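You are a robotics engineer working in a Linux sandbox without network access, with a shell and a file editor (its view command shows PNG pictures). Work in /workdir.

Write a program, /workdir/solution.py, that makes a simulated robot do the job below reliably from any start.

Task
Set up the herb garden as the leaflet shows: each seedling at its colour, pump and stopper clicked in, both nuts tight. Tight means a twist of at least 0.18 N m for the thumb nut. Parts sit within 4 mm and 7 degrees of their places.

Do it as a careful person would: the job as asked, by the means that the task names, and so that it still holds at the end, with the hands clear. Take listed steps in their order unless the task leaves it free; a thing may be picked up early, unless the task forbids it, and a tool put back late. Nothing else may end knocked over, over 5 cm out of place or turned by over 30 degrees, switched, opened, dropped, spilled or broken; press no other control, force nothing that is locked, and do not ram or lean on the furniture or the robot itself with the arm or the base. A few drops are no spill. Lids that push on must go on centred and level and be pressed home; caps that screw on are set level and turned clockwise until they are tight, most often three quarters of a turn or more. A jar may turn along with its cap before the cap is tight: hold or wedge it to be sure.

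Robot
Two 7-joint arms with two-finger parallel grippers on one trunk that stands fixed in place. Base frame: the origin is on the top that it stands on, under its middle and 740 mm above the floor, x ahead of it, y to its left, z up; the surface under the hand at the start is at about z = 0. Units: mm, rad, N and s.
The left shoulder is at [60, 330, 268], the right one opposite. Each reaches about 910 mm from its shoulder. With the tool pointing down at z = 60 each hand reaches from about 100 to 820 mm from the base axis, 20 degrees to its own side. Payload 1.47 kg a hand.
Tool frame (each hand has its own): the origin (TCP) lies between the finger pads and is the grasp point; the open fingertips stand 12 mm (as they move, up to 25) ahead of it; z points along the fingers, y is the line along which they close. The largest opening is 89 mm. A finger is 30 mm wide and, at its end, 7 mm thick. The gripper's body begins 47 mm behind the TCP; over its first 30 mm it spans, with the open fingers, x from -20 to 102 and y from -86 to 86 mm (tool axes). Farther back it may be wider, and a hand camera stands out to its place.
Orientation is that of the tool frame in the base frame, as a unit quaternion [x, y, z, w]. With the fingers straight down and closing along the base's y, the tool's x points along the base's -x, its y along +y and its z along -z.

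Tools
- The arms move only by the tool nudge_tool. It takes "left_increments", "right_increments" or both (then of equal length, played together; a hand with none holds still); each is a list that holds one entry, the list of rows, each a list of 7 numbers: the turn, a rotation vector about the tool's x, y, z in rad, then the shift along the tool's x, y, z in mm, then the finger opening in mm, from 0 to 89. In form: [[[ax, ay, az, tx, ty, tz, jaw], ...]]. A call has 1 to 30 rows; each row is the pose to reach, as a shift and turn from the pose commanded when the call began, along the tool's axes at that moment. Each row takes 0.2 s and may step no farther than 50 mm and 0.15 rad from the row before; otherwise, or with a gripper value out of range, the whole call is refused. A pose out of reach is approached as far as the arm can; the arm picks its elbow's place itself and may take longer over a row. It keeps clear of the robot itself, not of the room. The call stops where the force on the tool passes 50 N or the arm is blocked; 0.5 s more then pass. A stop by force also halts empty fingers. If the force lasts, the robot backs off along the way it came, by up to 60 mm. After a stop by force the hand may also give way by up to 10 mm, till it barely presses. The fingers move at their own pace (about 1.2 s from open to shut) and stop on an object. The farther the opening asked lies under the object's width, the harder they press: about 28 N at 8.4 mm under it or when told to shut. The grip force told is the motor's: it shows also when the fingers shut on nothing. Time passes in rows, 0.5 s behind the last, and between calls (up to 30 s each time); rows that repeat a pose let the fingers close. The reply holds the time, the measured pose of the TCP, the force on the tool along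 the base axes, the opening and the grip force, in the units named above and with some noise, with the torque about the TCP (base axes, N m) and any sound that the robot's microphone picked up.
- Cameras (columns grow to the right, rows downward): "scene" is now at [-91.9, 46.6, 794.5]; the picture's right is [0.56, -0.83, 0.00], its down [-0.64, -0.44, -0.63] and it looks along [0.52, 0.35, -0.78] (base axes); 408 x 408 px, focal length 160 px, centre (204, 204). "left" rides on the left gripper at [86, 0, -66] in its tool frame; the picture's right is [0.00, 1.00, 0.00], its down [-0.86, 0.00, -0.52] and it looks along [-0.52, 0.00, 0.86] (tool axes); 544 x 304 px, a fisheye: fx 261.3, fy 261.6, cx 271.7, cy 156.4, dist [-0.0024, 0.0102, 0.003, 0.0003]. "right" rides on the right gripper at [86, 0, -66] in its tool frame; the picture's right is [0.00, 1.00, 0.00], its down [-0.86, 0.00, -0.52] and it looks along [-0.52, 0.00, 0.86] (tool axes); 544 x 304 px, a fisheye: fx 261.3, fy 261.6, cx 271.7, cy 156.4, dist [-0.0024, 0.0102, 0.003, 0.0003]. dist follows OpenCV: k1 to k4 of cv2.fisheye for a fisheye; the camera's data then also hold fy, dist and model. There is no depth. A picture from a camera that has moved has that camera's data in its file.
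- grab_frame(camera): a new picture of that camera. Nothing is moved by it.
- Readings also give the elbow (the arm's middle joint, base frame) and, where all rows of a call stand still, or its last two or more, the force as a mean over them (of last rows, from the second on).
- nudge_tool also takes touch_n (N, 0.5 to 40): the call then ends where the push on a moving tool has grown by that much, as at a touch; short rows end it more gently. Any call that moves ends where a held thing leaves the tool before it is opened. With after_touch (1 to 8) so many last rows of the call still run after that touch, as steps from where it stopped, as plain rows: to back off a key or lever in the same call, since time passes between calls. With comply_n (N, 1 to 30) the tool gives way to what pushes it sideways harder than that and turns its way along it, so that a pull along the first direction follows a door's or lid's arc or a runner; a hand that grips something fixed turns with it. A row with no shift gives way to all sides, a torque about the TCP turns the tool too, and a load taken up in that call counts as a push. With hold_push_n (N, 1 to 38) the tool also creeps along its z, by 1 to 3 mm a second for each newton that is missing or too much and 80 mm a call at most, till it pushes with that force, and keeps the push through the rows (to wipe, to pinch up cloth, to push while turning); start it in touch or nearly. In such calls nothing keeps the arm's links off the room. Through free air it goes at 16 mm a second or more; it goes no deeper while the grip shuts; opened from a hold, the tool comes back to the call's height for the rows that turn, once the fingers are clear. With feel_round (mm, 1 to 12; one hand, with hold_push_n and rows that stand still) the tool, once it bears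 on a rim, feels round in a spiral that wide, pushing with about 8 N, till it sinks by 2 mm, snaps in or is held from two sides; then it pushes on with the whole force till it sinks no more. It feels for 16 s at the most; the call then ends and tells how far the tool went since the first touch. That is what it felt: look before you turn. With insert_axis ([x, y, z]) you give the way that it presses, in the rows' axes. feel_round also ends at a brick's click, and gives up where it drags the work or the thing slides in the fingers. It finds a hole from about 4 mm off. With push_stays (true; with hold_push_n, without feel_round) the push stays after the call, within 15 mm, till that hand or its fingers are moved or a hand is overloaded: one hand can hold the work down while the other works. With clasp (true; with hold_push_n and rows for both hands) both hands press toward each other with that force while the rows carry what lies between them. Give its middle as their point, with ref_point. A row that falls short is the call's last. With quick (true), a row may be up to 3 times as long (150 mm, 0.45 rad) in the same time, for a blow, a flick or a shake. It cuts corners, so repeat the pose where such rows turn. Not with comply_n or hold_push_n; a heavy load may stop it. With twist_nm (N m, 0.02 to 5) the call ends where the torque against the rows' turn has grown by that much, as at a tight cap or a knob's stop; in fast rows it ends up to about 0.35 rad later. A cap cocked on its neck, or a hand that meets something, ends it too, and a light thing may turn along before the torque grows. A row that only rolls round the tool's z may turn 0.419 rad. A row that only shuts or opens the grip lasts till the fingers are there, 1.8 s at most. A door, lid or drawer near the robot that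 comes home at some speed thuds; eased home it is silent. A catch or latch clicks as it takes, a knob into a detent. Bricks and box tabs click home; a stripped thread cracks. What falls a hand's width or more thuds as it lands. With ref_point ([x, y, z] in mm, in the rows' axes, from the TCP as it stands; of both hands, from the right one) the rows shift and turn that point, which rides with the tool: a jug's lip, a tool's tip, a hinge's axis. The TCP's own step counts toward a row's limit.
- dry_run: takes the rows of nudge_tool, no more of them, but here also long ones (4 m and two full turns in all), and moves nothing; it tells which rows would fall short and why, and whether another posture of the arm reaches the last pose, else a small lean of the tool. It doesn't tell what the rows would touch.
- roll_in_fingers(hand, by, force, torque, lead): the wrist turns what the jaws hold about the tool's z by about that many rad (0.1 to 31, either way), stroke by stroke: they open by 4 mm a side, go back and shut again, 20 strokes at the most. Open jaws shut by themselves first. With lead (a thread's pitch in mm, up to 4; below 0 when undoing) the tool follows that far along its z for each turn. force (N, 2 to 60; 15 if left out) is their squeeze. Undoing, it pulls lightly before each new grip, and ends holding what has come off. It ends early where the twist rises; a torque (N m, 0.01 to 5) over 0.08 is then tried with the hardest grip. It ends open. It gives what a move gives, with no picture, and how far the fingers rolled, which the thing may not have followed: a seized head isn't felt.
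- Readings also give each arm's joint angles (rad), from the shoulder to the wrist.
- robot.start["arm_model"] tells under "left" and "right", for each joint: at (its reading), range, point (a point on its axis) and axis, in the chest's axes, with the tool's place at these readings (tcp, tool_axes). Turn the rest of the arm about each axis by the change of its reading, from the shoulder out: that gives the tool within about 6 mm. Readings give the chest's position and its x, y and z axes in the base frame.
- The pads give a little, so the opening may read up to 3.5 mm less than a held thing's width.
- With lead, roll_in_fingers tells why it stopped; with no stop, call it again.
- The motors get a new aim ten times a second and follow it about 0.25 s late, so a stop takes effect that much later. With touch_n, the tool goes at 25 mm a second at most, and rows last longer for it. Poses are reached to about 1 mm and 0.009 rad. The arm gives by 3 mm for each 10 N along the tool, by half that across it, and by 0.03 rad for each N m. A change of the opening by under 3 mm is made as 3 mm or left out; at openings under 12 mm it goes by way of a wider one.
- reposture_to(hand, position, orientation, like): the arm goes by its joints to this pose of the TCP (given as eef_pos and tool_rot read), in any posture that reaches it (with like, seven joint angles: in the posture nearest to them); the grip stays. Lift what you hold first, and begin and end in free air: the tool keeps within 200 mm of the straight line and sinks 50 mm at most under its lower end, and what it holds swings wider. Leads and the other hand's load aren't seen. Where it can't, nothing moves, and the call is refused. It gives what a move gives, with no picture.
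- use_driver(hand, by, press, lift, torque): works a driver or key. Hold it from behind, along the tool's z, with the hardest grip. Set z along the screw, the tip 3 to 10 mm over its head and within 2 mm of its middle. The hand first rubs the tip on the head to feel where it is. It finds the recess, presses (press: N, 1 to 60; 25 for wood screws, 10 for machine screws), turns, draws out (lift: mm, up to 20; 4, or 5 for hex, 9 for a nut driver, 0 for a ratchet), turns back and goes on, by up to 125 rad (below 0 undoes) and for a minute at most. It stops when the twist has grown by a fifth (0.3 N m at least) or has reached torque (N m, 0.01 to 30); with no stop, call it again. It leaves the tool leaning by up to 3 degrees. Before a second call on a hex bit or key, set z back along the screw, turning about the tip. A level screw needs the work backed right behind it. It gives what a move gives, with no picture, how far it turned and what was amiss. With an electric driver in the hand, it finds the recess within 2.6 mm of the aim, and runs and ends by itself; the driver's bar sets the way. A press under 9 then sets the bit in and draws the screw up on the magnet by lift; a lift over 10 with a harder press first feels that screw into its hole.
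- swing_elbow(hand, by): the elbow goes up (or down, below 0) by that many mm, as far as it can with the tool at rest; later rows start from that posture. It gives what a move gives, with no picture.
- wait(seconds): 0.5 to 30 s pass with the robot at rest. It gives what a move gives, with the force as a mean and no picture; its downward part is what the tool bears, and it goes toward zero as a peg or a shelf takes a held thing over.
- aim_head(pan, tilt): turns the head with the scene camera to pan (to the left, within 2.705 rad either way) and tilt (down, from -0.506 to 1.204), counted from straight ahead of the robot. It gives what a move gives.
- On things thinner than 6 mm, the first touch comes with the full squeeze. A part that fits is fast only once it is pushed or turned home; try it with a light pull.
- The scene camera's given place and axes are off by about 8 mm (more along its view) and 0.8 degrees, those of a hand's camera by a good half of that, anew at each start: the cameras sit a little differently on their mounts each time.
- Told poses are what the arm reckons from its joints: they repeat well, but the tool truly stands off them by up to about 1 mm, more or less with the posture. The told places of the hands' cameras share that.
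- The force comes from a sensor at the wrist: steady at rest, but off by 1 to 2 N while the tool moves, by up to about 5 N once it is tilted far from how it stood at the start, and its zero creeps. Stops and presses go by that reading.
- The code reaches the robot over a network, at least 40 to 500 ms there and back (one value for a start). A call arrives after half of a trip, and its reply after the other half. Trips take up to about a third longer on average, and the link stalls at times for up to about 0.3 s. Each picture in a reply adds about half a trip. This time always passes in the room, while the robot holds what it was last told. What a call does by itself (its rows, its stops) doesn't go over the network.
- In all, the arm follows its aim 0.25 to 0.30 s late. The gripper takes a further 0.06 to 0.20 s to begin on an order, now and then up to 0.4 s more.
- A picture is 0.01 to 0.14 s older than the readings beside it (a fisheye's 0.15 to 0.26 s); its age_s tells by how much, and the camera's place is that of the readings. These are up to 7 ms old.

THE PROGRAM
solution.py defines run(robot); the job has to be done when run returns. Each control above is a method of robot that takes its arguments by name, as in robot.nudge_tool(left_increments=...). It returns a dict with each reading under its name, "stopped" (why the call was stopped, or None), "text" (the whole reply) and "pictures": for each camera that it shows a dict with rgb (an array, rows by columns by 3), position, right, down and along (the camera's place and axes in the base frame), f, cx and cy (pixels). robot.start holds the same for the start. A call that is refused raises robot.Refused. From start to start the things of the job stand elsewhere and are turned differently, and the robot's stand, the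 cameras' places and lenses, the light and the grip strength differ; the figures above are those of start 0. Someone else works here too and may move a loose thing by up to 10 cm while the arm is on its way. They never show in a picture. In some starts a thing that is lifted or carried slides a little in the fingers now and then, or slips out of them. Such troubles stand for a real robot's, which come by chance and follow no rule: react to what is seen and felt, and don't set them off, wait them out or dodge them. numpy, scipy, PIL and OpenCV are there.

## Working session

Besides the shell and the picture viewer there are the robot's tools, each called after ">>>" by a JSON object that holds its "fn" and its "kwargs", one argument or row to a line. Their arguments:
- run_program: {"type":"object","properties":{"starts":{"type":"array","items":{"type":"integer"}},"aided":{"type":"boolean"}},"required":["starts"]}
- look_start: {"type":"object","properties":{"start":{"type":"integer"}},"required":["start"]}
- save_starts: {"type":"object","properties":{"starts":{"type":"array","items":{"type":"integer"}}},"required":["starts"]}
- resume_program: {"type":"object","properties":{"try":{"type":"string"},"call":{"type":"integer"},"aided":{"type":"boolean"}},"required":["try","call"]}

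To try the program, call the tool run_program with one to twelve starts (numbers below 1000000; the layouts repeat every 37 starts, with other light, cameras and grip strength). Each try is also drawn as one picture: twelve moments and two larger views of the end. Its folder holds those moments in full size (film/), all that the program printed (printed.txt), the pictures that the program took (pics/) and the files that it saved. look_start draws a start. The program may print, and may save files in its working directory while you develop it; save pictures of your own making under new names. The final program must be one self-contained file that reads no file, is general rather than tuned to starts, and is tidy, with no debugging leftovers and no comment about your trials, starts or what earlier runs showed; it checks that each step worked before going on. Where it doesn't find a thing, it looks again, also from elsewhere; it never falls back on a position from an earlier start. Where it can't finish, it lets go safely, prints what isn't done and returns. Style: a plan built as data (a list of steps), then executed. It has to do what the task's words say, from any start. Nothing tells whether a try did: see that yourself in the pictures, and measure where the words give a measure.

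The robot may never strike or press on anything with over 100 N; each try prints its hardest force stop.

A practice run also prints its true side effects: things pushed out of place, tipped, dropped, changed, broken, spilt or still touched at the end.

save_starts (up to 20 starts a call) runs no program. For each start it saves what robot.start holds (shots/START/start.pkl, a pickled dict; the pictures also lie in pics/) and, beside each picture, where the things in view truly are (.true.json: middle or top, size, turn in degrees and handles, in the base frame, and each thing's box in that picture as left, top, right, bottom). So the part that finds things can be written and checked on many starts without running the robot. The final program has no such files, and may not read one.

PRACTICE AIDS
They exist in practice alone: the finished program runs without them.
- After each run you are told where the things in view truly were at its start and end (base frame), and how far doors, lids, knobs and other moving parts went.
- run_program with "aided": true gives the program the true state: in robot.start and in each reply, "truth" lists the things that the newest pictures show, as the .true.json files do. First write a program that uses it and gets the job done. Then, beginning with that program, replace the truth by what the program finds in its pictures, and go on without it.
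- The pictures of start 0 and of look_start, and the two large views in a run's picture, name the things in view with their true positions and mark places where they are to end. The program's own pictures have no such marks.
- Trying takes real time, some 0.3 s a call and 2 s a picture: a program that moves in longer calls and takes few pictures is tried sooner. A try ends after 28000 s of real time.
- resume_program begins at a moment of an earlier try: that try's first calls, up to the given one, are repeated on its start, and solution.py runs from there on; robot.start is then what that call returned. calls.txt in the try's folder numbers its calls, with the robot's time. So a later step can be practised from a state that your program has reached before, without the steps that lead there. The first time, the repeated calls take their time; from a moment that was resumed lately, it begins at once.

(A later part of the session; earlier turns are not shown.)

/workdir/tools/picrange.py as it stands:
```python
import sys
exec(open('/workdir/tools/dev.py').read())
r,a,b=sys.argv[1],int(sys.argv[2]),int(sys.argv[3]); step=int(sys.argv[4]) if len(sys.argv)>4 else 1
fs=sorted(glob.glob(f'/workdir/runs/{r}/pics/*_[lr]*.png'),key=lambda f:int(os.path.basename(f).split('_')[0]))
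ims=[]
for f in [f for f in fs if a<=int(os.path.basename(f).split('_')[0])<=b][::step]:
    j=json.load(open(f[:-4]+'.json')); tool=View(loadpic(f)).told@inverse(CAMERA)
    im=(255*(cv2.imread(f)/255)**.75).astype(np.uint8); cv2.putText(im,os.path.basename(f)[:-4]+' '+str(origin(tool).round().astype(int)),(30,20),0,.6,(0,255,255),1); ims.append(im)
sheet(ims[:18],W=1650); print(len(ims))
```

>>> {"fn": "run_program", "kwargs": {
  "starts": [1065,1056,1030,1031,1032,1033]
}}

```text
start 1065: the program ran to its end; ended at 1854 s after 782 calls; force stops 0; side effects: none; picture: runs/040_start1065/film.png
truly, at the start (base frame, mm): herb garden tank middle [255.0, 232.0, 35.0], turned -82.0 degrees; planting deck middle [261.0, 504.0, 26.0], turned -4.0 degrees; net basket middle [120.0, 157.0, 26.0], turned -168.0 degrees; basil seedling middle [334.0, -94.0, 43.0], turned 108.0 degrees; net basket middle [266.0, -124.0, 26.0], turned 31.0 degrees; thyme seedling middle [156.0, -95.0, 43.0], turned 5.0 degrees; net basket middle [32.0, -185.0, 26.0], turned 90.0 degrees; mint seedling middle [354.0, -263.0, 43.0], turned 66.0 degrees; net basket middle [235.0, -336.0, 26.0], turned 1.0 degrees; sage seedling middle [235.0, -212.0, 47.0], turned -95.0 degrees; lamp post middle [286.0, 658.0, 115.0], turned -129.0 degrees; lamp post middle [336.0, 618.0, 115.0], turned -129.0 degrees; grow lamp middle [391.0, 184.0, 22.0], turned -89.0 degrees; water pump middle [131.0, -20.0, 17.0], turned -133.0 degrees; thumb nut middle [334.0, -14.0, 10.0], turned 87.0 degrees; thumb nut middle [444.0, -110.0, 10.0], turned -44.0 degrees
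truly, at the end (base frame, mm): herb garden tank middle [251.0, 233.0, 35.0], turned -83.0 degrees; planting deck middle [252.0, 232.0, 72.0], turned -83.0 degrees; net basket middle [249.0, 273.0, 52.0], turned -176.0 degrees; basil seedling middle [241.0, 329.0, 72.0], turned 40.0 degrees; net basket middle [241.0, 330.0, 52.0], turned -34.0 degrees; thyme seedling middle [249.0, 273.0, 72.0], turned -152.0 degrees; net basket middle [263.0, 157.0, 52.0], turned 97.0 degrees; mint seedling middle [256.0, 215.0, 72.0], turned 149.0 degrees; net basket middle [256.0, 215.0, 52.0], turned -22.0 degrees; sage seedling middle [264.0, 157.0, 72.0], turned -58.0 degrees; lamp post middle [272.0, 70.0, 115.0], turned -85.0 degrees; lamp post middle [231.0, 396.0, 115.0], turned -174.0 degrees; grow lamp middle [250.0, 233.0, 204.0], turned -83.0 degrees; thumb nut middle [272.0, 70.0, 219.0], turned -35.0 degrees; thumb nut middle [231.0, 396.0, 219.0], turned 163.0 degrees; filler stopper middle [267.0, 111.0, 70.0], turned -82.0 degrees

start 1056: the program ran to its end; ended at 1741 s after 659 calls; force stops 0; side effects: none; picture: runs/040_start1056/film.png
truly, at the start (base frame, mm): herb garden tank middle [214.0, 145.0, 35.0], turned -91.0 degrees; planting deck middle [317.0, 446.0, 26.0], turned -3.0 degrees; net basket middle [449.0, -356.0, 26.0], turned -17.0 degrees; basil seedling middle [307.0, -307.0, 43.0], turned 75.0 degrees; net basket middle [450.0, -109.0, 26.0], turned 33.0 degrees; thyme seedling middle [141.0, -102.0, 43.0], turned -137.0 degrees; net basket middle [186.0, -339.0, 26.0], turned -81.0 degrees; mint seedling middle [521.0, -54.0, 43.0], turned -133.0 degrees; net basket middle [514.0, -277.0, 26.0], turned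 163.0 degrees; sage seedling middle [267.0, -151.0, 43.0], turned 124.0 degrees; lamp post middle [249.0, 588.0, 115.0], turned -114.0 degrees; lamp post middle [307.0, 562.0, 115.0], turned -114.0 degrees; grow lamp middle [402.0, 158.0, 21.0], turned -95.0 degrees; water pump middle [203.0, -138.0, 23.0], turned -56.0 degrees; thumb nut middle [345.0, -152.0, 10.0], turned -55.0 degrees; thumb nut middle [524.0, -114.0, 10.0], turned 23.0 degrees
truly, at the end (base frame, mm): herb garden tank middle [211.0, 147.0, 35.0], turned -91.0 degrees; planting deck middle [211.0, 146.0, 72.0], turned -91.0 degrees; net basket middle [213.0, 128.0, 52.0], turned -3.0 degrees; basil seedling middle [215.0, 243.0, 72.0], turned -1.0 degrees; net basket middle [214.0, 185.0, 52.0], turned -14.0 degrees; thyme seedling middle [214.0, 184.0, 72.0], turned -123.0 degrees; net basket middle [213.0, 69.0, 52.0], turned -5.0 degrees; mint seedling middle [212.0, 128.0, 72.0], turned -104.0 degrees; net basket middle [214.0, 244.0, 52.0], turned -31.0 degrees; sage seedling middle [212.0, 69.0, 72.0], turned 64.0 degrees; lamp post middle [209.0, -17.0, 115.0], turned -3.0 degrees; lamp post middle [213.0, 311.0, 115.0], turned -91.0 degrees; grow lamp middle [211.0, 145.0, 204.0], turned -90.0 degrees; thumb nut middle [209.0, -17.0, 219.0], turned 51.0 degrees; thumb nut middle [213.0, 311.0, 219.0], turned -65.0 degrees; filler stopper middle [209.0, 24.0, 70.0], turned -91.0 degrees

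start 1030: the program ran to its end; ended at 1581 s after 688 calls; force stops 0; side effects: none; picture: runs/040_start1030/film.png
truly, at the start (base frame, mm): herb garden tank middle [330.0, 263.0, 35.0], turned -89.0 degrees; planting deck middle [290.0, 546.0, 26.0], turned -3.0 degrees; net basket middle [163.0, 34.0, 26.0], turned 82.0 degrees; basil seedling middle [375.0, 17.0, 43.0], turned 111.0 degrees; net basket middle [134.0, 174.0, 26.0], turned -101.0 degrees; thyme seedling middle [244.0, -155.0, 47.0], turned -90.0 degrees; net basket middle [194.0, -254.0, 26.0], turned -165.0 degrees; mint seedling middle [391.0, -251.0, 43.0], turned -24.0 degrees; net basket middle [596.0, -95.0, 26.0], turned -4.0 degrees; sage seedling middle [298.0, -155.0, 47.0], turned -90.0 degrees; lamp post middle [376.0, 692.0, 115.0], turned -115.0 degrees; lamp post middle [434.0, 665.0, 115.0], turned -115.0 degrees; grow lamp middle [483.0, 245.0, 22.0], turned -94.0 degrees; water pump middle [241.0, -16.0, 17.0], turned -87.0 degrees; thumb nut middle [447.0, -69.0, 10.0], turned -90.0 degrees; thumb nut middle [463.0, -2.0, 10.0], turned -104.0 degrees
truly, at the end (base frame, mm): herb garden tank middle [329.0, 264.0, 35.0], turned -89.0 degrees; planting deck middle [328.0, 264.0, 72.0], turned -89.0 degrees; net basket middle [329.0, 363.0, 52.0], turned 153.0 degrees; basil seedling middle [329.0, 362.0, 72.0], turned 157.0 degrees; net basket middle [331.0, 246.0, 52.0], turned 109.0 degrees; thyme seedling middle [331.0, 304.0, 72.0], turned -30.0 degrees; net basket middle [332.0, 188.0, 52.0], turned -134.0 degrees; mint seedling middle [331.0, 247.0, 72.0], turned 157.0 degrees; net basket middle [330.0, 305.0, 52.0], turned 163.0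 degrees; sage seedling middle [332.0, 188.0, 72.0], turned -44.0 degrees; lamp post middle [326.0, 428.0, 115.0], turned -91.0 degrees; lamp post middle [332.0, 100.0, 115.0], turned -91.0 degrees; grow lamp middle [329.0, 264.0, 204.0], turned 91.0 degrees; thumb nut middle [326.0, 428.0, 219.0], turned 4.0 degrees; thumb nut middle [332.0, 100.0, 219.0], turned -83.0 degrees; filler stopper middle [331.0, 142.0, 70.0], turned 91.0 degrees

start 1031: the program ran to its end; ended at 1760 s after 763 calls; force stops 0; side effects: none; picture: runs/040_start1031/film.png
truly, at the start (base frame, mm): herb garden tank middle [231.0, 275.0, 35.0], turned -97.0 degrees; planting deck middle [280.0, 557.0, 26.0], turned 2.0 degrees; net basket middle [325.0, 41.0, 26.0], turned -167.0 degrees; basil seedling middle [152.0, -109.0, 43.0], turned -152.0 degrees; net basket middle [247.0, -58.0, 26.0], turned 168.0 degrees; thyme seedling middle [97.0, -213.0, 43.0], turned -67.0 degrees; net basket middle [371.0, -262.0, 26.0], turned 0.0 degrees; mint seedling middle [388.0, -150.0, 47.0], turned -90.0 degrees; net basket middle [561.0, -79.0, 26.0], turned -40.0 degrees; sage seedling middle [280.0, -151.0, 47.0], turned -90.0 degrees; lamp post middle [240.0, 659.0, 115.0], turned -81.0 degrees; lamp post middle [303.0, 670.0, 115.0], turned -81.0 degrees; grow lamp middle [409.0, 205.0, 22.0], turned -95.0 degrees; water pump middle [68.0, 103.0, 17.0], turned -138.0 degrees; thumb nut middle [336.0, -74.0, 10.0], turned 158.0 degrees; thumb nut middle [561.0, 11.0, 10.0], turned 79.0 degrees
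truly, at the end (base frame, mm): herb garden tank middle [227.0, 276.0, 35.0], turned -97.0 degrees; planting deck middle [229.0, 275.0, 72.0], turned -97.0 degrees; net basket middle [243.0, 372.0, 52.0], turned -111.0 degrees; basil seedling middle [243.0, 372.0, 72.0], turned -69.0 degrees; net basket middle [222.0, 200.0, 52.0], turned 107.0 degrees; thyme seedling middle [235.0, 314.0, 72.0], turned -149.0 degrees; net basket middle [235.0, 314.0, 52.0], turned -51.0 degrees; mint seedling middle [230.0, 256.0, 72.0], turned 99.0 degrees; net basket middle [229.0, 257.0, 52.0], turned -122.0 degrees; sage seedling middle [221.0, 201.0, 72.0], turned -20.0 degrees; lamp post middle [208.0, 113.0, 115.0], turned 172.0 degrees; lamp post middle [248.0, 439.0, 115.0], turned -99.0 degrees; grow lamp middle [228.0, 276.0, 204.0], turned -97.0 degrees; thumb nut middle [248.0, 439.0, 219.0], turned -178.0 degrees; thumb nut middle [208.0, 113.0, 219.0], turned -46.0 degrees; filler stopper middle [214.0, 154.0, 70.0], turned -97.0 degrees
Trying again: the basket is not where it was

start 1032: the program ran to its end; ended at 1815 s after 784 calls; force stops 0; side effects: none; picture: runs/040_start1032/film.png
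truly, at the start (base frame, mm): herb garden tank middle [283.0, -191.0, 35.0], turned -176.0 degrees; planting deck middle [216.0, 74.0, 26.0], turned 45.0 degrees; net basket middle [560.0, -470.0, 26.0], turned 114.0 degrees; basil seedling middle [689.0, -352.0, 43.0], turned 106.0 degrees; net basket middle [776.0, -153.0, 26.0], turned 85.0 degrees; thyme seedling middle [445.0, -538.0, 43.0], turned -95.0 degrees; net basket middle [378.0, -434.0, 26.0], turned 30.0 degrees; mint seedling middle [804.0, -485.0, 43.0], turned 128.0 degrees; net basket middle [450.0, -342.0, 26.0], turned 51.0 degrees; sage seedling middle [749.0, -553.0, 43.0], turned -70.0 degrees; lamp post middle [136.0, 165.0, 115.0], turned -61.0 degrees; lamp post middle [192.0, 197.0, 115.0], turned -61.0 degrees; grow lamp middle [480.0, -26.0, 22.0], turned -42.0 degrees; water pump middle [509.0, -411.0, 17.0], turned -60.0 degrees; thumb nut middle [644.0, -171.0, 10.0], turned -43.0 degrees; thumb nut middle [657.0, -248.0, 10.0], turned -147.0 degrees
truly, at the end (base frame, mm): herb garden tank middle [282.0, -187.0, 35.0], turned -176.0 degrees; planting deck middle [282.0, -188.0, 72.0], turned -177.0 degrees; basil seedling middle [383.0, -185.0, 72.0], turned -115.0 degrees; thyme seedling middle [322.0, -187.0, 72.0], turned -150.0 degrees; mint seedling middle [266.0, -190.0, 72.0], turned -33.0 degrees; sage seedling middle [208.0, -194.0, 72.0], turned -171.0 degrees; lamp post middle [118.0, -198.0, 115.0], turned -176.0 degrees; lamp post middle [445.0, -177.0, 115.0], turned -88.0 degrees; grow lamp middle [281.0, -188.0, 204.0], turned -176.0 degrees; thumb nut middle [445.0, -177.0, 219.0], turned -35.0 degrees; thumb nut middle [118.0, -198.0, 219.0], turned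 -151.0 degrees; filler stopper middle [161.0, -195.0, 70.0], turned -177.0 degrees
Trying again: there is no room to put the pump down
Trying again: there is no room to put the pump down
Trying again: the stopper is not where it was
Trying again: reposture_to was refused: it found no way there; nothing moved
Trying again: reposture_to was refused: it found no way there; nothing moved

start 1033: the program ran to its end; ended at 1693 s after 764 calls; force stops 0; side effects: none; picture: runs/040_start1033/film.png
truly, at the start (base frame, mm): herb garden tank middle [392.0, 347.0, 35.0], turned -52.0 degrees; planting deck middle [620.0, 368.0, 26.0], turned -53.0 degrees; net basket middle [334.0, -232.0, 26.0], turned -35.0 degrees; basil seedling middle [161.0, -264.0, 43.0], turned 142.0 degrees; net basket middle [289.0, 233.0, 26.0], turned 102.0 degrees; thyme seedling middle [-15.0, 141.0, 43.0], turned 94.0 degrees; net basket middle [261.0, 69.0, 26.0], turned 158.0 degrees; mint seedling middle [216.0, -195.0, 47.0], turned -129.0 degrees; net basket middle [-58.0, -113.0, 26.0], turned -109.0 degrees; sage seedling middle [61.0, -221.0, 43.0], turned -28.0 degrees; lamp post middle [649.0, 554.0, 115.0], turned -125.0 degrees; lamp post middle [702.0, 518.0, 115.0], turned -125.0 degrees; grow lamp middle [419.0, 26.0, 22.0], turned -128.0 degrees; water pump middle [146.0, 86.0, 17.0], turned 51.0 degrees; thumb nut middle [249.0, -32.0, 10.0], turned -61.0 degrees; thumb nut middle [260.0, -118.0, 10.0], turned -33.0 degrees
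truly, at the end (base frame, mm): herb garden tank middle [389.0, 347.0, 35.0], turned -52.0 degrees; planting deck middle [390.0, 348.0, 72.0], turned -52.0 degrees; net basket middle [403.0, 336.0, 52.0], turned 141.0 degrees; basil seedling middle [331.0, 429.0, 72.0], turned 30.0 degrees; net basket middle [366.0, 383.0, 52.0], turned 158.0 degrees; thyme seedling middle [367.0, 382.0, 72.0], turned -18.0 degrees; net basket middle [331.0, 428.0, 52.0], turned -142.0 degrees; mint seedling middle [404.0, 336.0, 72.0], turned 43.0 degrees; net basket middle [438.0, 291.0, 52.0], turned -59.0 degrees; sage seedling middle [438.0, 290.0, 72.0], turned -170.0 degrees; lamp post middle [289.0, 477.0, 115.0], turned 128.0 degrees; lamp post middle [491.0, 219.0, 115.0], turned -52.0 degrees; grow lamp middle [390.0, 346.0, 204.0], turned -52.0 degrees; thumb nut middle [514.0, 202.0, 13.0], turned 22.0 degrees; thumb nut middle [260.0, -118.0, 10.0], turned -33.0 degrees; filler stopper middle [465.0, 252.0, 70.0], turned 128.0 degrees
Trying again: there is no room to put the pump down
Trying again: the nut does not go in
Trying again: the nut is not where it was
Stopped, as the nut was not found. Not done: nut, nut.
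```

```bash
cd /workdir; ls runs/040_start1033/pics/*.png | xargs -n1 basename | sed 's/.png//' | tail -45 | tr '\n' ' '; echo; sed -n '585,650p' runs/040_start1033/calls.txt | awk '{printf "%s %s %s; ",$1,$2,$4}'
```

```text
534_right 544_right 554_left 556_left 564_left 566_left 581_left 586_left 588_left 595_left 597_left 612_left 615_left 619_left 623_left 625_left 633_left 635_left 648_left 653_left 655_left 663_left 665_left 680_left 683_left 695_left 698_left 701_left 705_left 708_left 711_left 715_left 718_left 722_left 728_left 736_left 744_right 753_right 765_left 774_right 782_right 791_right 800_right 812_left 816_left 
585 1287.4 grab_frame; 586 1289.9 nudge_tool; 587 1292.1 reposture_to; 588 1294.3 reposture_to; 589 1295.8 nudge_tool; 590 1296.2 grab_frame; 591 1300.9 nudge_tool; 592 1301.4 grab_frame; 593 1303.3 nudge_tool; 594 1306.6 nudge_tool; 595 1308.4 nudge_tool; 596 1311.1 nudge_tool; 597 1312.8 nudge_tool; 598 1316.6 reposture_to; 599 1318.1 nudge_tool; 600 1318.5 grab_frame; 601 1321.2 nudge_tool; 602 1321.5 grab_frame; 603 1323.3 nudge_tool; 604 1326.1 nudge_tool; 605 1327.6 nudge_tool; 606 1329.2 nudge_tool; 607 1331.5 nudge_tool; 608 1349.0 nudge_tool; 609 1350.6 nudge_tool; 610 1368.1 nudge_tool; 611 1369.7 nudge_tool; 612 1387.2 nudge_tool; 613 1388.8 nudge_tool; 614 1391.3 nudge_tool; 615 1392.8 nudge_tool; 616 1393.2 grab_frame; 617 1395.9 nudge_tool; 618 1396.3 grab_frame; 619 1398.2 nudge_tool; 620 1400.9 nudge_tool; 621 1402.5 nudge_tool; 622 1404.0 nudge_tool; 623 1406.3 nudge_tool; 624 1423.9 nudge_tool; 625 1425.5 nudge_tool; 626 1426.8 nudge_tool; 627 1429.5 nudge_tool; 628 1431.3 nudge_tool; 629 1433.0 nudge_tool; 630 1433.4 grab_frame; 631 1435.0 reposture_to; 632 1436.5 nudge_tool; 633 1436.9 grab_frame; 634 1440.6 reposture_to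; 635 1442.1 nudge_tool; 636 1442.4 grab_frame; 637 1446.0 reposture_to; 638 1449.1 reposture_to; 639 1450.6 nudge_tool; 640 1451.0 grab_frame; 641 1454.2 reposture_to; 642 1455.7 nudge_tool; 643 1456.0 grab_frame; 644 1459.6 reposture_to; 645 1461.1 nudge_tool; 646 1461.5 grab_frame; 647 1466.6 reposture_to; 648 1468.1 nudge_tool; 649 1468.6 grab_frame; 650 1472.3 reposture_to; 
```

```bash
cd /workdir; python3 tools/picrange.py 040_start1033 612 744
```

```text
26
```

View /workdir/pics/m.png

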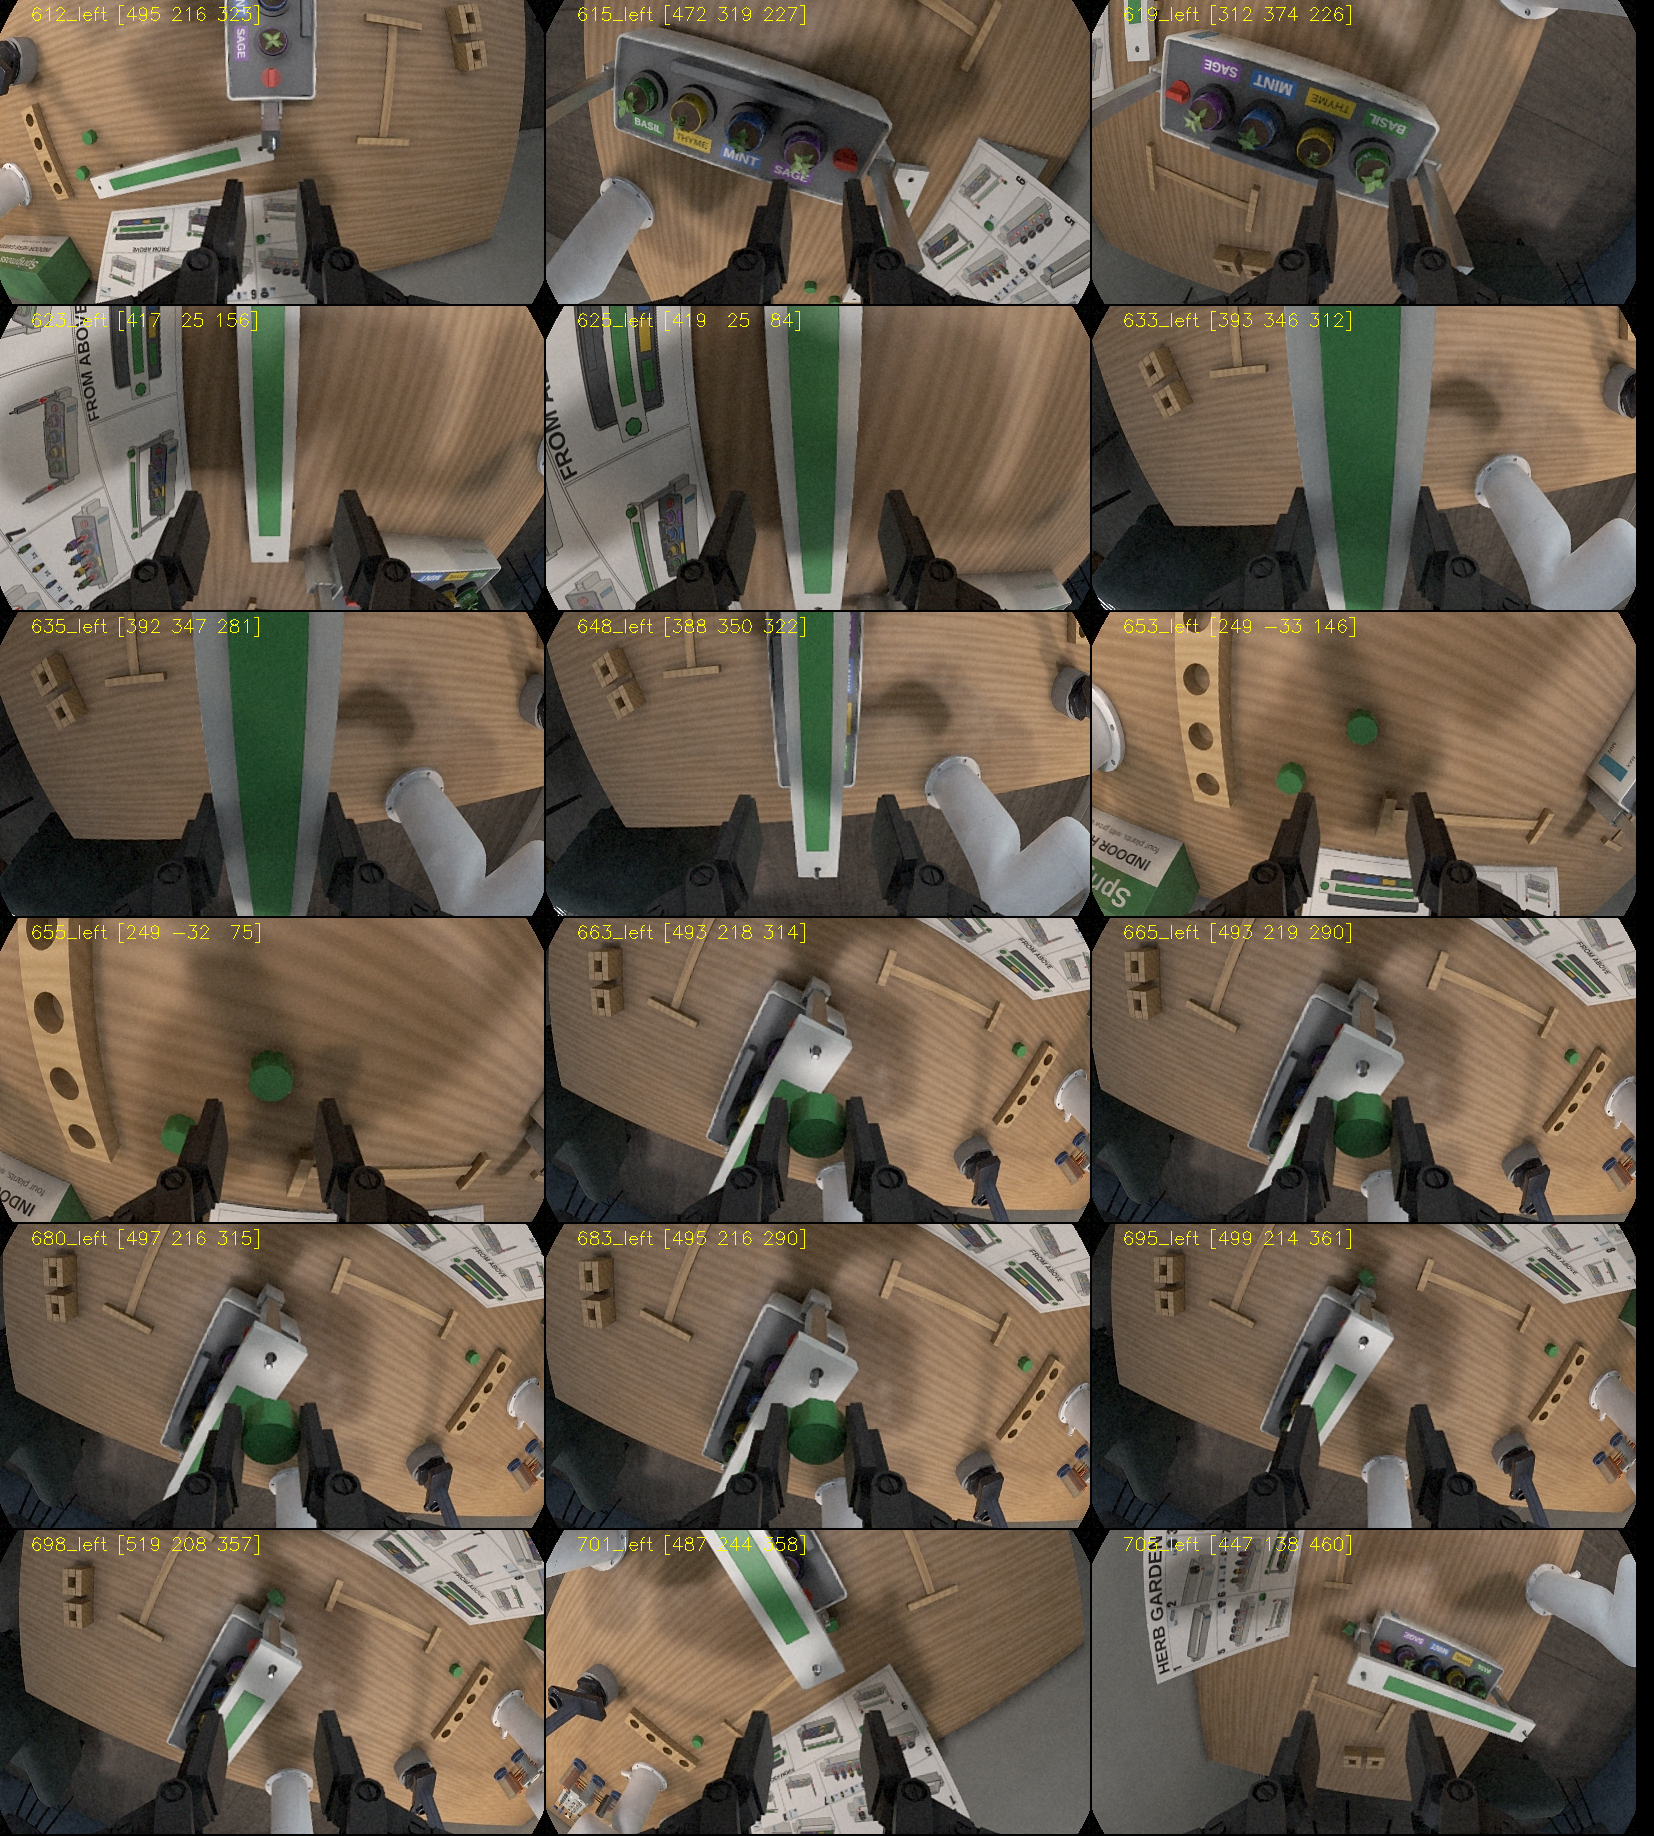

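```bash
cd /workdir; cat dev/notes.py; cat dev/record.py; cat dev/quick.py; cat tools/build.py; cat tools/n.sh; sed -n '95,175p' runs/040_start1033/calls.txt | awk '{printf "%s %s %s; ",$1,$2,substr($4,1,5)}'
```

```text
_B=[]
def _f(v,n=1): return '['+' '.join(f'{x:.{n}f}' for x in v)+']'
def _d(a,b): return _f(carry(inverse(a),origin(b)))+_f(turn_between(a,b)/DEG)
_out=open('notes.txt','w')
def note(what,*a):
    L=_B[0].link; s=f'{L.calls:4d} {L.readings["time_s"]:5.0f} {what} '
    if what=='locate': s+=f'{a[0].name} q{a[1].quality:.2f} n{a[1].count} {_d(a[0].pose,a[1].pose)} at {_f(origin(a[1].pose))}'
    elif what=='pick': g=a[0]; s+=f'{g.thing.name} {g.hand.side} c{g.cost:.1f} pitch {np.degrees(np.arccos(-g.grip[2,2].clip(-1,1))):.0f} at {_f(origin(g.thing.pose))}'
    elif what=='load': h,f=a; s+=f'{h.load.name} q{f.quality:.2f} n{f.count} {_d(h.pose@h.load_pose,f.pose)}'
    elif a and isinstance(a[0],Hand):
        h=a[0]; s+=f'{h.side} p{_f(origin(h.pose))} F{_f(h.reading("contact_force"))} M{_f(h.reading("moment"),2)} w{h.width} g{h.reading("grip_force")}'+(f' off{_f(origin(h.pose)-origin(a[1]))}' if len(a)>1 else '')+' '+' '.join(map(str,a[2:]))
    else: s+=' '.join(map(str,a))
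    if what in('locate','load') and 'truth' in L.readings and (what=='load' or a[0].name!='stud'):
        t=a[0] if what=='locate' else a[0].load; P=a[1].pose if what=='locate' else a[0].pose@a[0].load_pose
        c=carry(P,(0,0,t.kind.height/2)); T=[x for x in L.readings['truth'] if t.name in x['name']]
        if T:
            x=min(T,key=lambda x:norm(x['centre']-c)); d=x['centre']-c
            if what=='load': d=P[:3,:3].T@d
            s=s.split(' sp[')[0]+f' T{_f(d)}t{x["tilt"]}'
    _out.write(s+'\n'); _out.flush()
_init=Bench.__init__
def _binit(self,robot): _init(self,robot); _B[:]=[self]
Bench.__init__=_binit
def extra(r): return {k:v for k,v in r.items() if not k.startswith(('left_','right_','chest','head','time_s','pictures','text','truth','stops so far')) and v}
import pickle as _pickle
class _Recorder:
    def __init__(self, robot):
        self._r, self.start, self.Refused, self.log, self.n = robot, robot.start, robot.Refused, [], 0
        self.log.append(('start', {}, robot.start))
    def __getattr__(self, name):
        def call(**kw):
            self.n += 1
            if self.n > 2000: raise SystemExit('budget')
            reply = getattr(self._r, name)(**kw)
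            self.log.append((name, kw, reply))
            return reply
        return call
    def save(self):
        log = []
        for name, kw, reply in self.log:
            reply = dict(reply)
            reply['pictures'] = {c: {**p, 'rgb': cv2.imencode('.png', np.asarray(p['rgb'], np.uint8))[1].tobytes()} for c, p in reply.get('pictures', {}).items()}
            log.append((name, kw, reply))
        _pickle.dump(log, open('log.pkl', 'wb'))
_run = run
def run(robot):
    np.set_printoptions(suppress=True, precision=2, linewidth=200)
    rec = _Recorder(robot)
    try: _run(rec)
    finally: rec.save()
import base64,time,traceback
_explore=Bench.explore
def _cached(b):
    st=b.link.robot.start; key=str((st['left_eef_pos'],st['right_eef_pos'],int(np.sum(st['pictures']['scene']['rgb'])//2000000)))
    if key in CACHE:
        poses,mounts,spots=_pickle.loads(base64.b64decode(CACHE[key]))
        for t,p in zip(b.things,poses): t.pose=p
        for h,m in zip(b.hands,mounts): h.mount[:]=m
        b.spots=spots.astype(float); b.fence()
    else:
        _explore(b)
        open('cache.txt','w').write(repr(key)+':'+repr(base64.b64encode(_pickle.dumps(([t.pose for t in b.things],[h.mount for h in b.hands],b.spots.astype(np.float16)))))+',\n')
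Bench.explore=_cached
import glob,sys
src='\n\n'.join(open(f).read().rstrip('\n')+'\n' for f in sorted(glob.glob('/workdir/src/*.py')))
for extra in [a for a in sys.argv[1:] if a!='fresh']:
    if extra.endswith('quick.py'): src+='\n\nCACHE={\n'+''.join(open(f).read() for f in sorted(glob.glob('/workdir/runs/*/cache.txt')) if f.split('/')[-2]>'018' and 'fresh' not in sys.argv)+'}\n'
    src+='\n\n'+open(extra).read()
open('/workdir/solution.py','w').write(src)
#!/bin/bash
# n.sh RUN [grep args]
r=$1; shift
sed -E "s/.(left|right) joints allow a turn about the tool's z of.: /T/; s/; the commanded pose is now the measured one//; s/ sp\[.*//; s/'stopped': 'stopped in row [0-9]+ \((left|right) hand\): //; s/'the (left|right) tool went since the first touch'/went/; s/it sank and bears again, or is held from two sides/SANK/; s/\[-?0.0 -?0.0 -?0.0\]//g" /workdir/runs/$r/notes.txt | cut -c1-210 | if [ $# -gt 0 ]; then grep "$@"; else cat; fi
95 221.5 repos; 96 224.1 repos; 97 226.4 nudge; 98 228.2 repos; 99 230.1 repos; 100 231.6 nudge; 101 232.0 grab_; 102 236.5 repos; 103 238.0 nudge; 104 238.5 grab_; 105 242.1 repos; 106 245.3 repos; 107 246.8 nudge; 108 247.3 grab_; 109 249.4 repos; 110 251.4 repos; 111 252.9 nudge; 112 253.3 grab_; 113 276.9 nudge; 114 278.7 nudge; 115 282.8 repos; 116 284.4 nudge; 117 286.8 repos; 118 289.0 repos; 119 291.1 repos; 120 293.1 repos; 121 295.2 repos; 122 297.2 repos; 123 299.3 repos; 124 301.5 repos; 125 303.1 nudge; 126 303.5 grab_; 127 308.9 nudge; 128 309.4 grab_; 129 311.6 nudge; 130 315.6 nudge; 131 317.3 nudge; 132 320.2 nudge; 133 321.9 nudge; 134 328.7 repos; 135 330.2 nudge; 136 330.6 grab_; 137 334.9 nudge; 138 336.4 nudge; 139 338.0 nudge; 140 340.4 nudge; 141 341.9 nudge; 142 344.9 nudge; 143 347.4 nudge; 144 349.4 nudge; 145 351.3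 repos; 146 353.3 repos; 147 355.2 repos; 148 357.2 repos; 149 359.2 repos; 150 361.3 repos; 151 363.4 repos; 152 365.0 nudge; 153 367.3 repos; 154 368.8 nudge; 155 369.2 grab_; 156 374.1 nudge; 157 374.5 grab_; 158 376.7 nudge; 159 381.0 nudge; 160 382.7 nudge; 161 385.6 nudge; 162 387.4 nudge; 163 389.5 repos; 164 391.6 repos; 165 393.0 nudge; 166 393.4 grab_; 167 397.7 nudge; 168 398.1 grab_; 169 399.9 nudge; 170 401.6 nudge; 171 403.2 nudge; 172 404.7 nudge; 173 407.0 nudge; 174 413.1 nudge; 175 414.6 nudge; 
```

```bash
cd /workdir; python3 tools/build.py dev/notes.py dev/quick.py dev/record.py fresh; wc -l solution.py
```

```text
2416 solution.py
```

>>> {"fn": "run_program", "kwargs": {
  "starts": [1033,1032]
}}

```text
start 1033: the program ran to its end; ended at 2456 s after 907 calls; force stops 0; side effects: none; picture: runs/041_start1033/film.png
truly, at the start (base frame, mm): herb garden tank middle [392.0, 347.0, 35.0], turned -52.0 degrees; planting deck middle [620.0, 368.0, 26.0], turned -53.0 degrees; net basket middle [334.0, -232.0, 26.0], turned -35.0 degrees; basil seedling middle [161.0, -264.0, 43.0], turned 142.0 degrees; net basket middle [289.0, 233.0, 26.0], turned 102.0 degrees; thyme seedling middle [-15.0, 141.0, 43.0], turned 94.0 degrees; net basket middle [261.0, 69.0, 26.0], turned 158.0 degrees; mint seedling middle [216.0, -195.0, 47.0], turned -129.0 degrees; net basket middle [-58.0, -113.0, 26.0], turned -109.0 degrees; sage seedling middle [61.0, -221.0, 43.0], turned -28.0 degrees; lamp post middle [649.0, 554.0, 115.0], turned -125.0 degrees; lamp post middle [702.0, 518.0, 115.0], turned -125.0 degrees; grow lamp middle [419.0, 26.0, 22.0], turned -128.0 degrees; water pump middle [146.0, 86.0, 17.0], turned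 51.0 degrees; thumb nut middle [249.0, -32.0, 10.0], turned -61.0 degrees; thumb nut middle [260.0, -118.0, 10.0], turned -33.0 degrees
truly, at the end (base frame, mm): herb garden tank middle [392.0, 342.0, 35.0], turned -53.0 degrees; planting deck middle [393.0, 343.0, 72.0], turned -53.0 degrees; net basket middle [406.0, 330.0, 52.0], turned 141.0 degrees; basil seedling middle [336.0, 423.0, 72.0], turned 28.0 degrees; net basket middle [371.0, 376.0, 52.0], turned 153.0 degrees; thyme seedling middle [371.0, 376.0, 72.0], turned -20.0 degrees; net basket middle [336.0, 423.0, 52.0], turned -153.0 degrees; mint seedling middle [407.0, 330.0, 72.0], turned 42.0 degrees; net basket middle [441.0, 284.0, 52.0], turned -59.0 degrees; sage seedling middle [441.0, 285.0, 72.0], turned -172.0 degrees; lamp post middle [294.0, 473.0, 115.0], turned 126.0 degrees; lamp post middle [492.0, 211.0, 115.0], turned -52.0 degrees; grow lamp middle [394.0, 342.0, 204.0], turned 127.0 degrees; thumb nut middle [294.0, 473.0, 219.0], turned -129.0 degrees; thumb nut middle [471.0, -8.0, 10.0], turned 76.0 degrees; filler stopper middle [467.0, 246.0, 70.0], turned 127.0 degrees
Trying again: there is no room to put the pump down
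Trying again: the nut is not where it was
Trying again: the nut needs another grasp
Trying again: stopped in row 10 (left hand): the arm was blocked (forearm on something outside); the commanded pose is now the measured one
Trying again: stopped in row 9 (left hand): the arm was blocked (forearm on something outside); the commanded pose is now the measured one
Trying again: stopped in row 9 (left hand): the arm was blocked (forearm on something outside); the commanded pose is now the measured one
Trying again: stopped in row 10 (left hand): the arm was blocked (forearm on something outside); the commanded pose is now the measured one
Trying again: stopped in row 9 (left hand): the arm was blocked (forearm on something outside); the commanded pose is now the measured one
Trying again: stopped in row 9 (left hand): the arm was blocked (forearm on something outside); the commanded pose is now the measured one
Trying again: stopped in row 9 (left hand): the arm was blocked (forearm on something outside); the commanded pose is now the measured one
Trying again: stopped in row 8 (left hand): the arm was blocked (forearm on something outside); the commanded pose is now the measured one
Trying again: stopped in row 9 (left hand): the arm was blocked (forearm on something outside); the commanded pose is now the measured one
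Trying again: stopped in row 9 (left hand): the arm was blocked (forearm on something outside); the commanded pose is now the measured one
Stopped, as stopped in row 9 (left hand): the arm was blocked (forearm on something outside); the commanded pose is now the measured one. Not done: nut.

start 1032: the program ran to its end; ended at 1847 s after 775 calls; force stops 0; side effects: none; picture: runs/041_start1032/film.png
truly, at the start (base frame, mm): herb garden tank middle [283.0, -191.0, 35.0], turned -176.0 degrees; planting deck middle [216.0, 74.0, 26.0], turned 45.0 degrees; net basket middle [560.0, -470.0, 26.0], turned 114.0 degrees; basil seedling middle [689.0, -352.0, 43.0], turned 106.0 degrees; net basket middle [776.0, -153.0, 26.0], turned 85.0 degrees; thyme seedling middle [445.0, -538.0, 43.0], turned -95.0 degrees; net basket middle [378.0, -434.0, 26.0], turned 30.0 degrees; mint seedling middle [804.0, -485.0, 43.0], turned 128.0 degrees; net basket middle [450.0, -342.0, 26.0], turned 51.0 degrees; sage seedling middle [749.0, -553.0, 43.0], turned -70.0 degrees; lamp post middle [136.0, 165.0, 115.0], turned -61.0 degrees; lamp post middle [192.0, 197.0, 115.0], turned -61.0 degrees; grow lamp middle [480.0, -26.0, 22.0], turned -42.0 degrees; water pump middle [509.0, -411.0, 17.0], turned -60.0 degrees; thumb nut middle [644.0, -171.0, 10.0], turned -43.0 degrees; thumb nut middle [657.0, -248.0, 10.0], turned -147.0 degrees
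truly, at the end (base frame, mm): herb garden tank middle [280.0, -189.0, 35.0], turned -176.0 degrees; planting deck middle [281.0, -190.0, 72.0], turned -176.0 degrees; basil seedling middle [381.0, -186.0, 72.0], turned -115.0 degrees; thyme seedling middle [323.0, -190.0, 72.0], turned 90.0 degrees; mint seedling middle [264.0, -194.0, 72.0], turned -32.0 degrees; sage seedling middle [207.0, -198.0, 72.0], turned -171.0 degrees; lamp post middle [117.0, -201.0, 115.0], turned -178.0 degrees; lamp post middle [444.0, -178.0, 115.0], turned 3.0 degrees; grow lamp middle [280.0, -190.0, 204.0], turned 4.0 degrees; thumb nut middle [117.0, -201.0, 219.0], turned -22.0 degrees; thumb nut middle [444.0, -178.0, 219.0], turned -172.0 degrees
```

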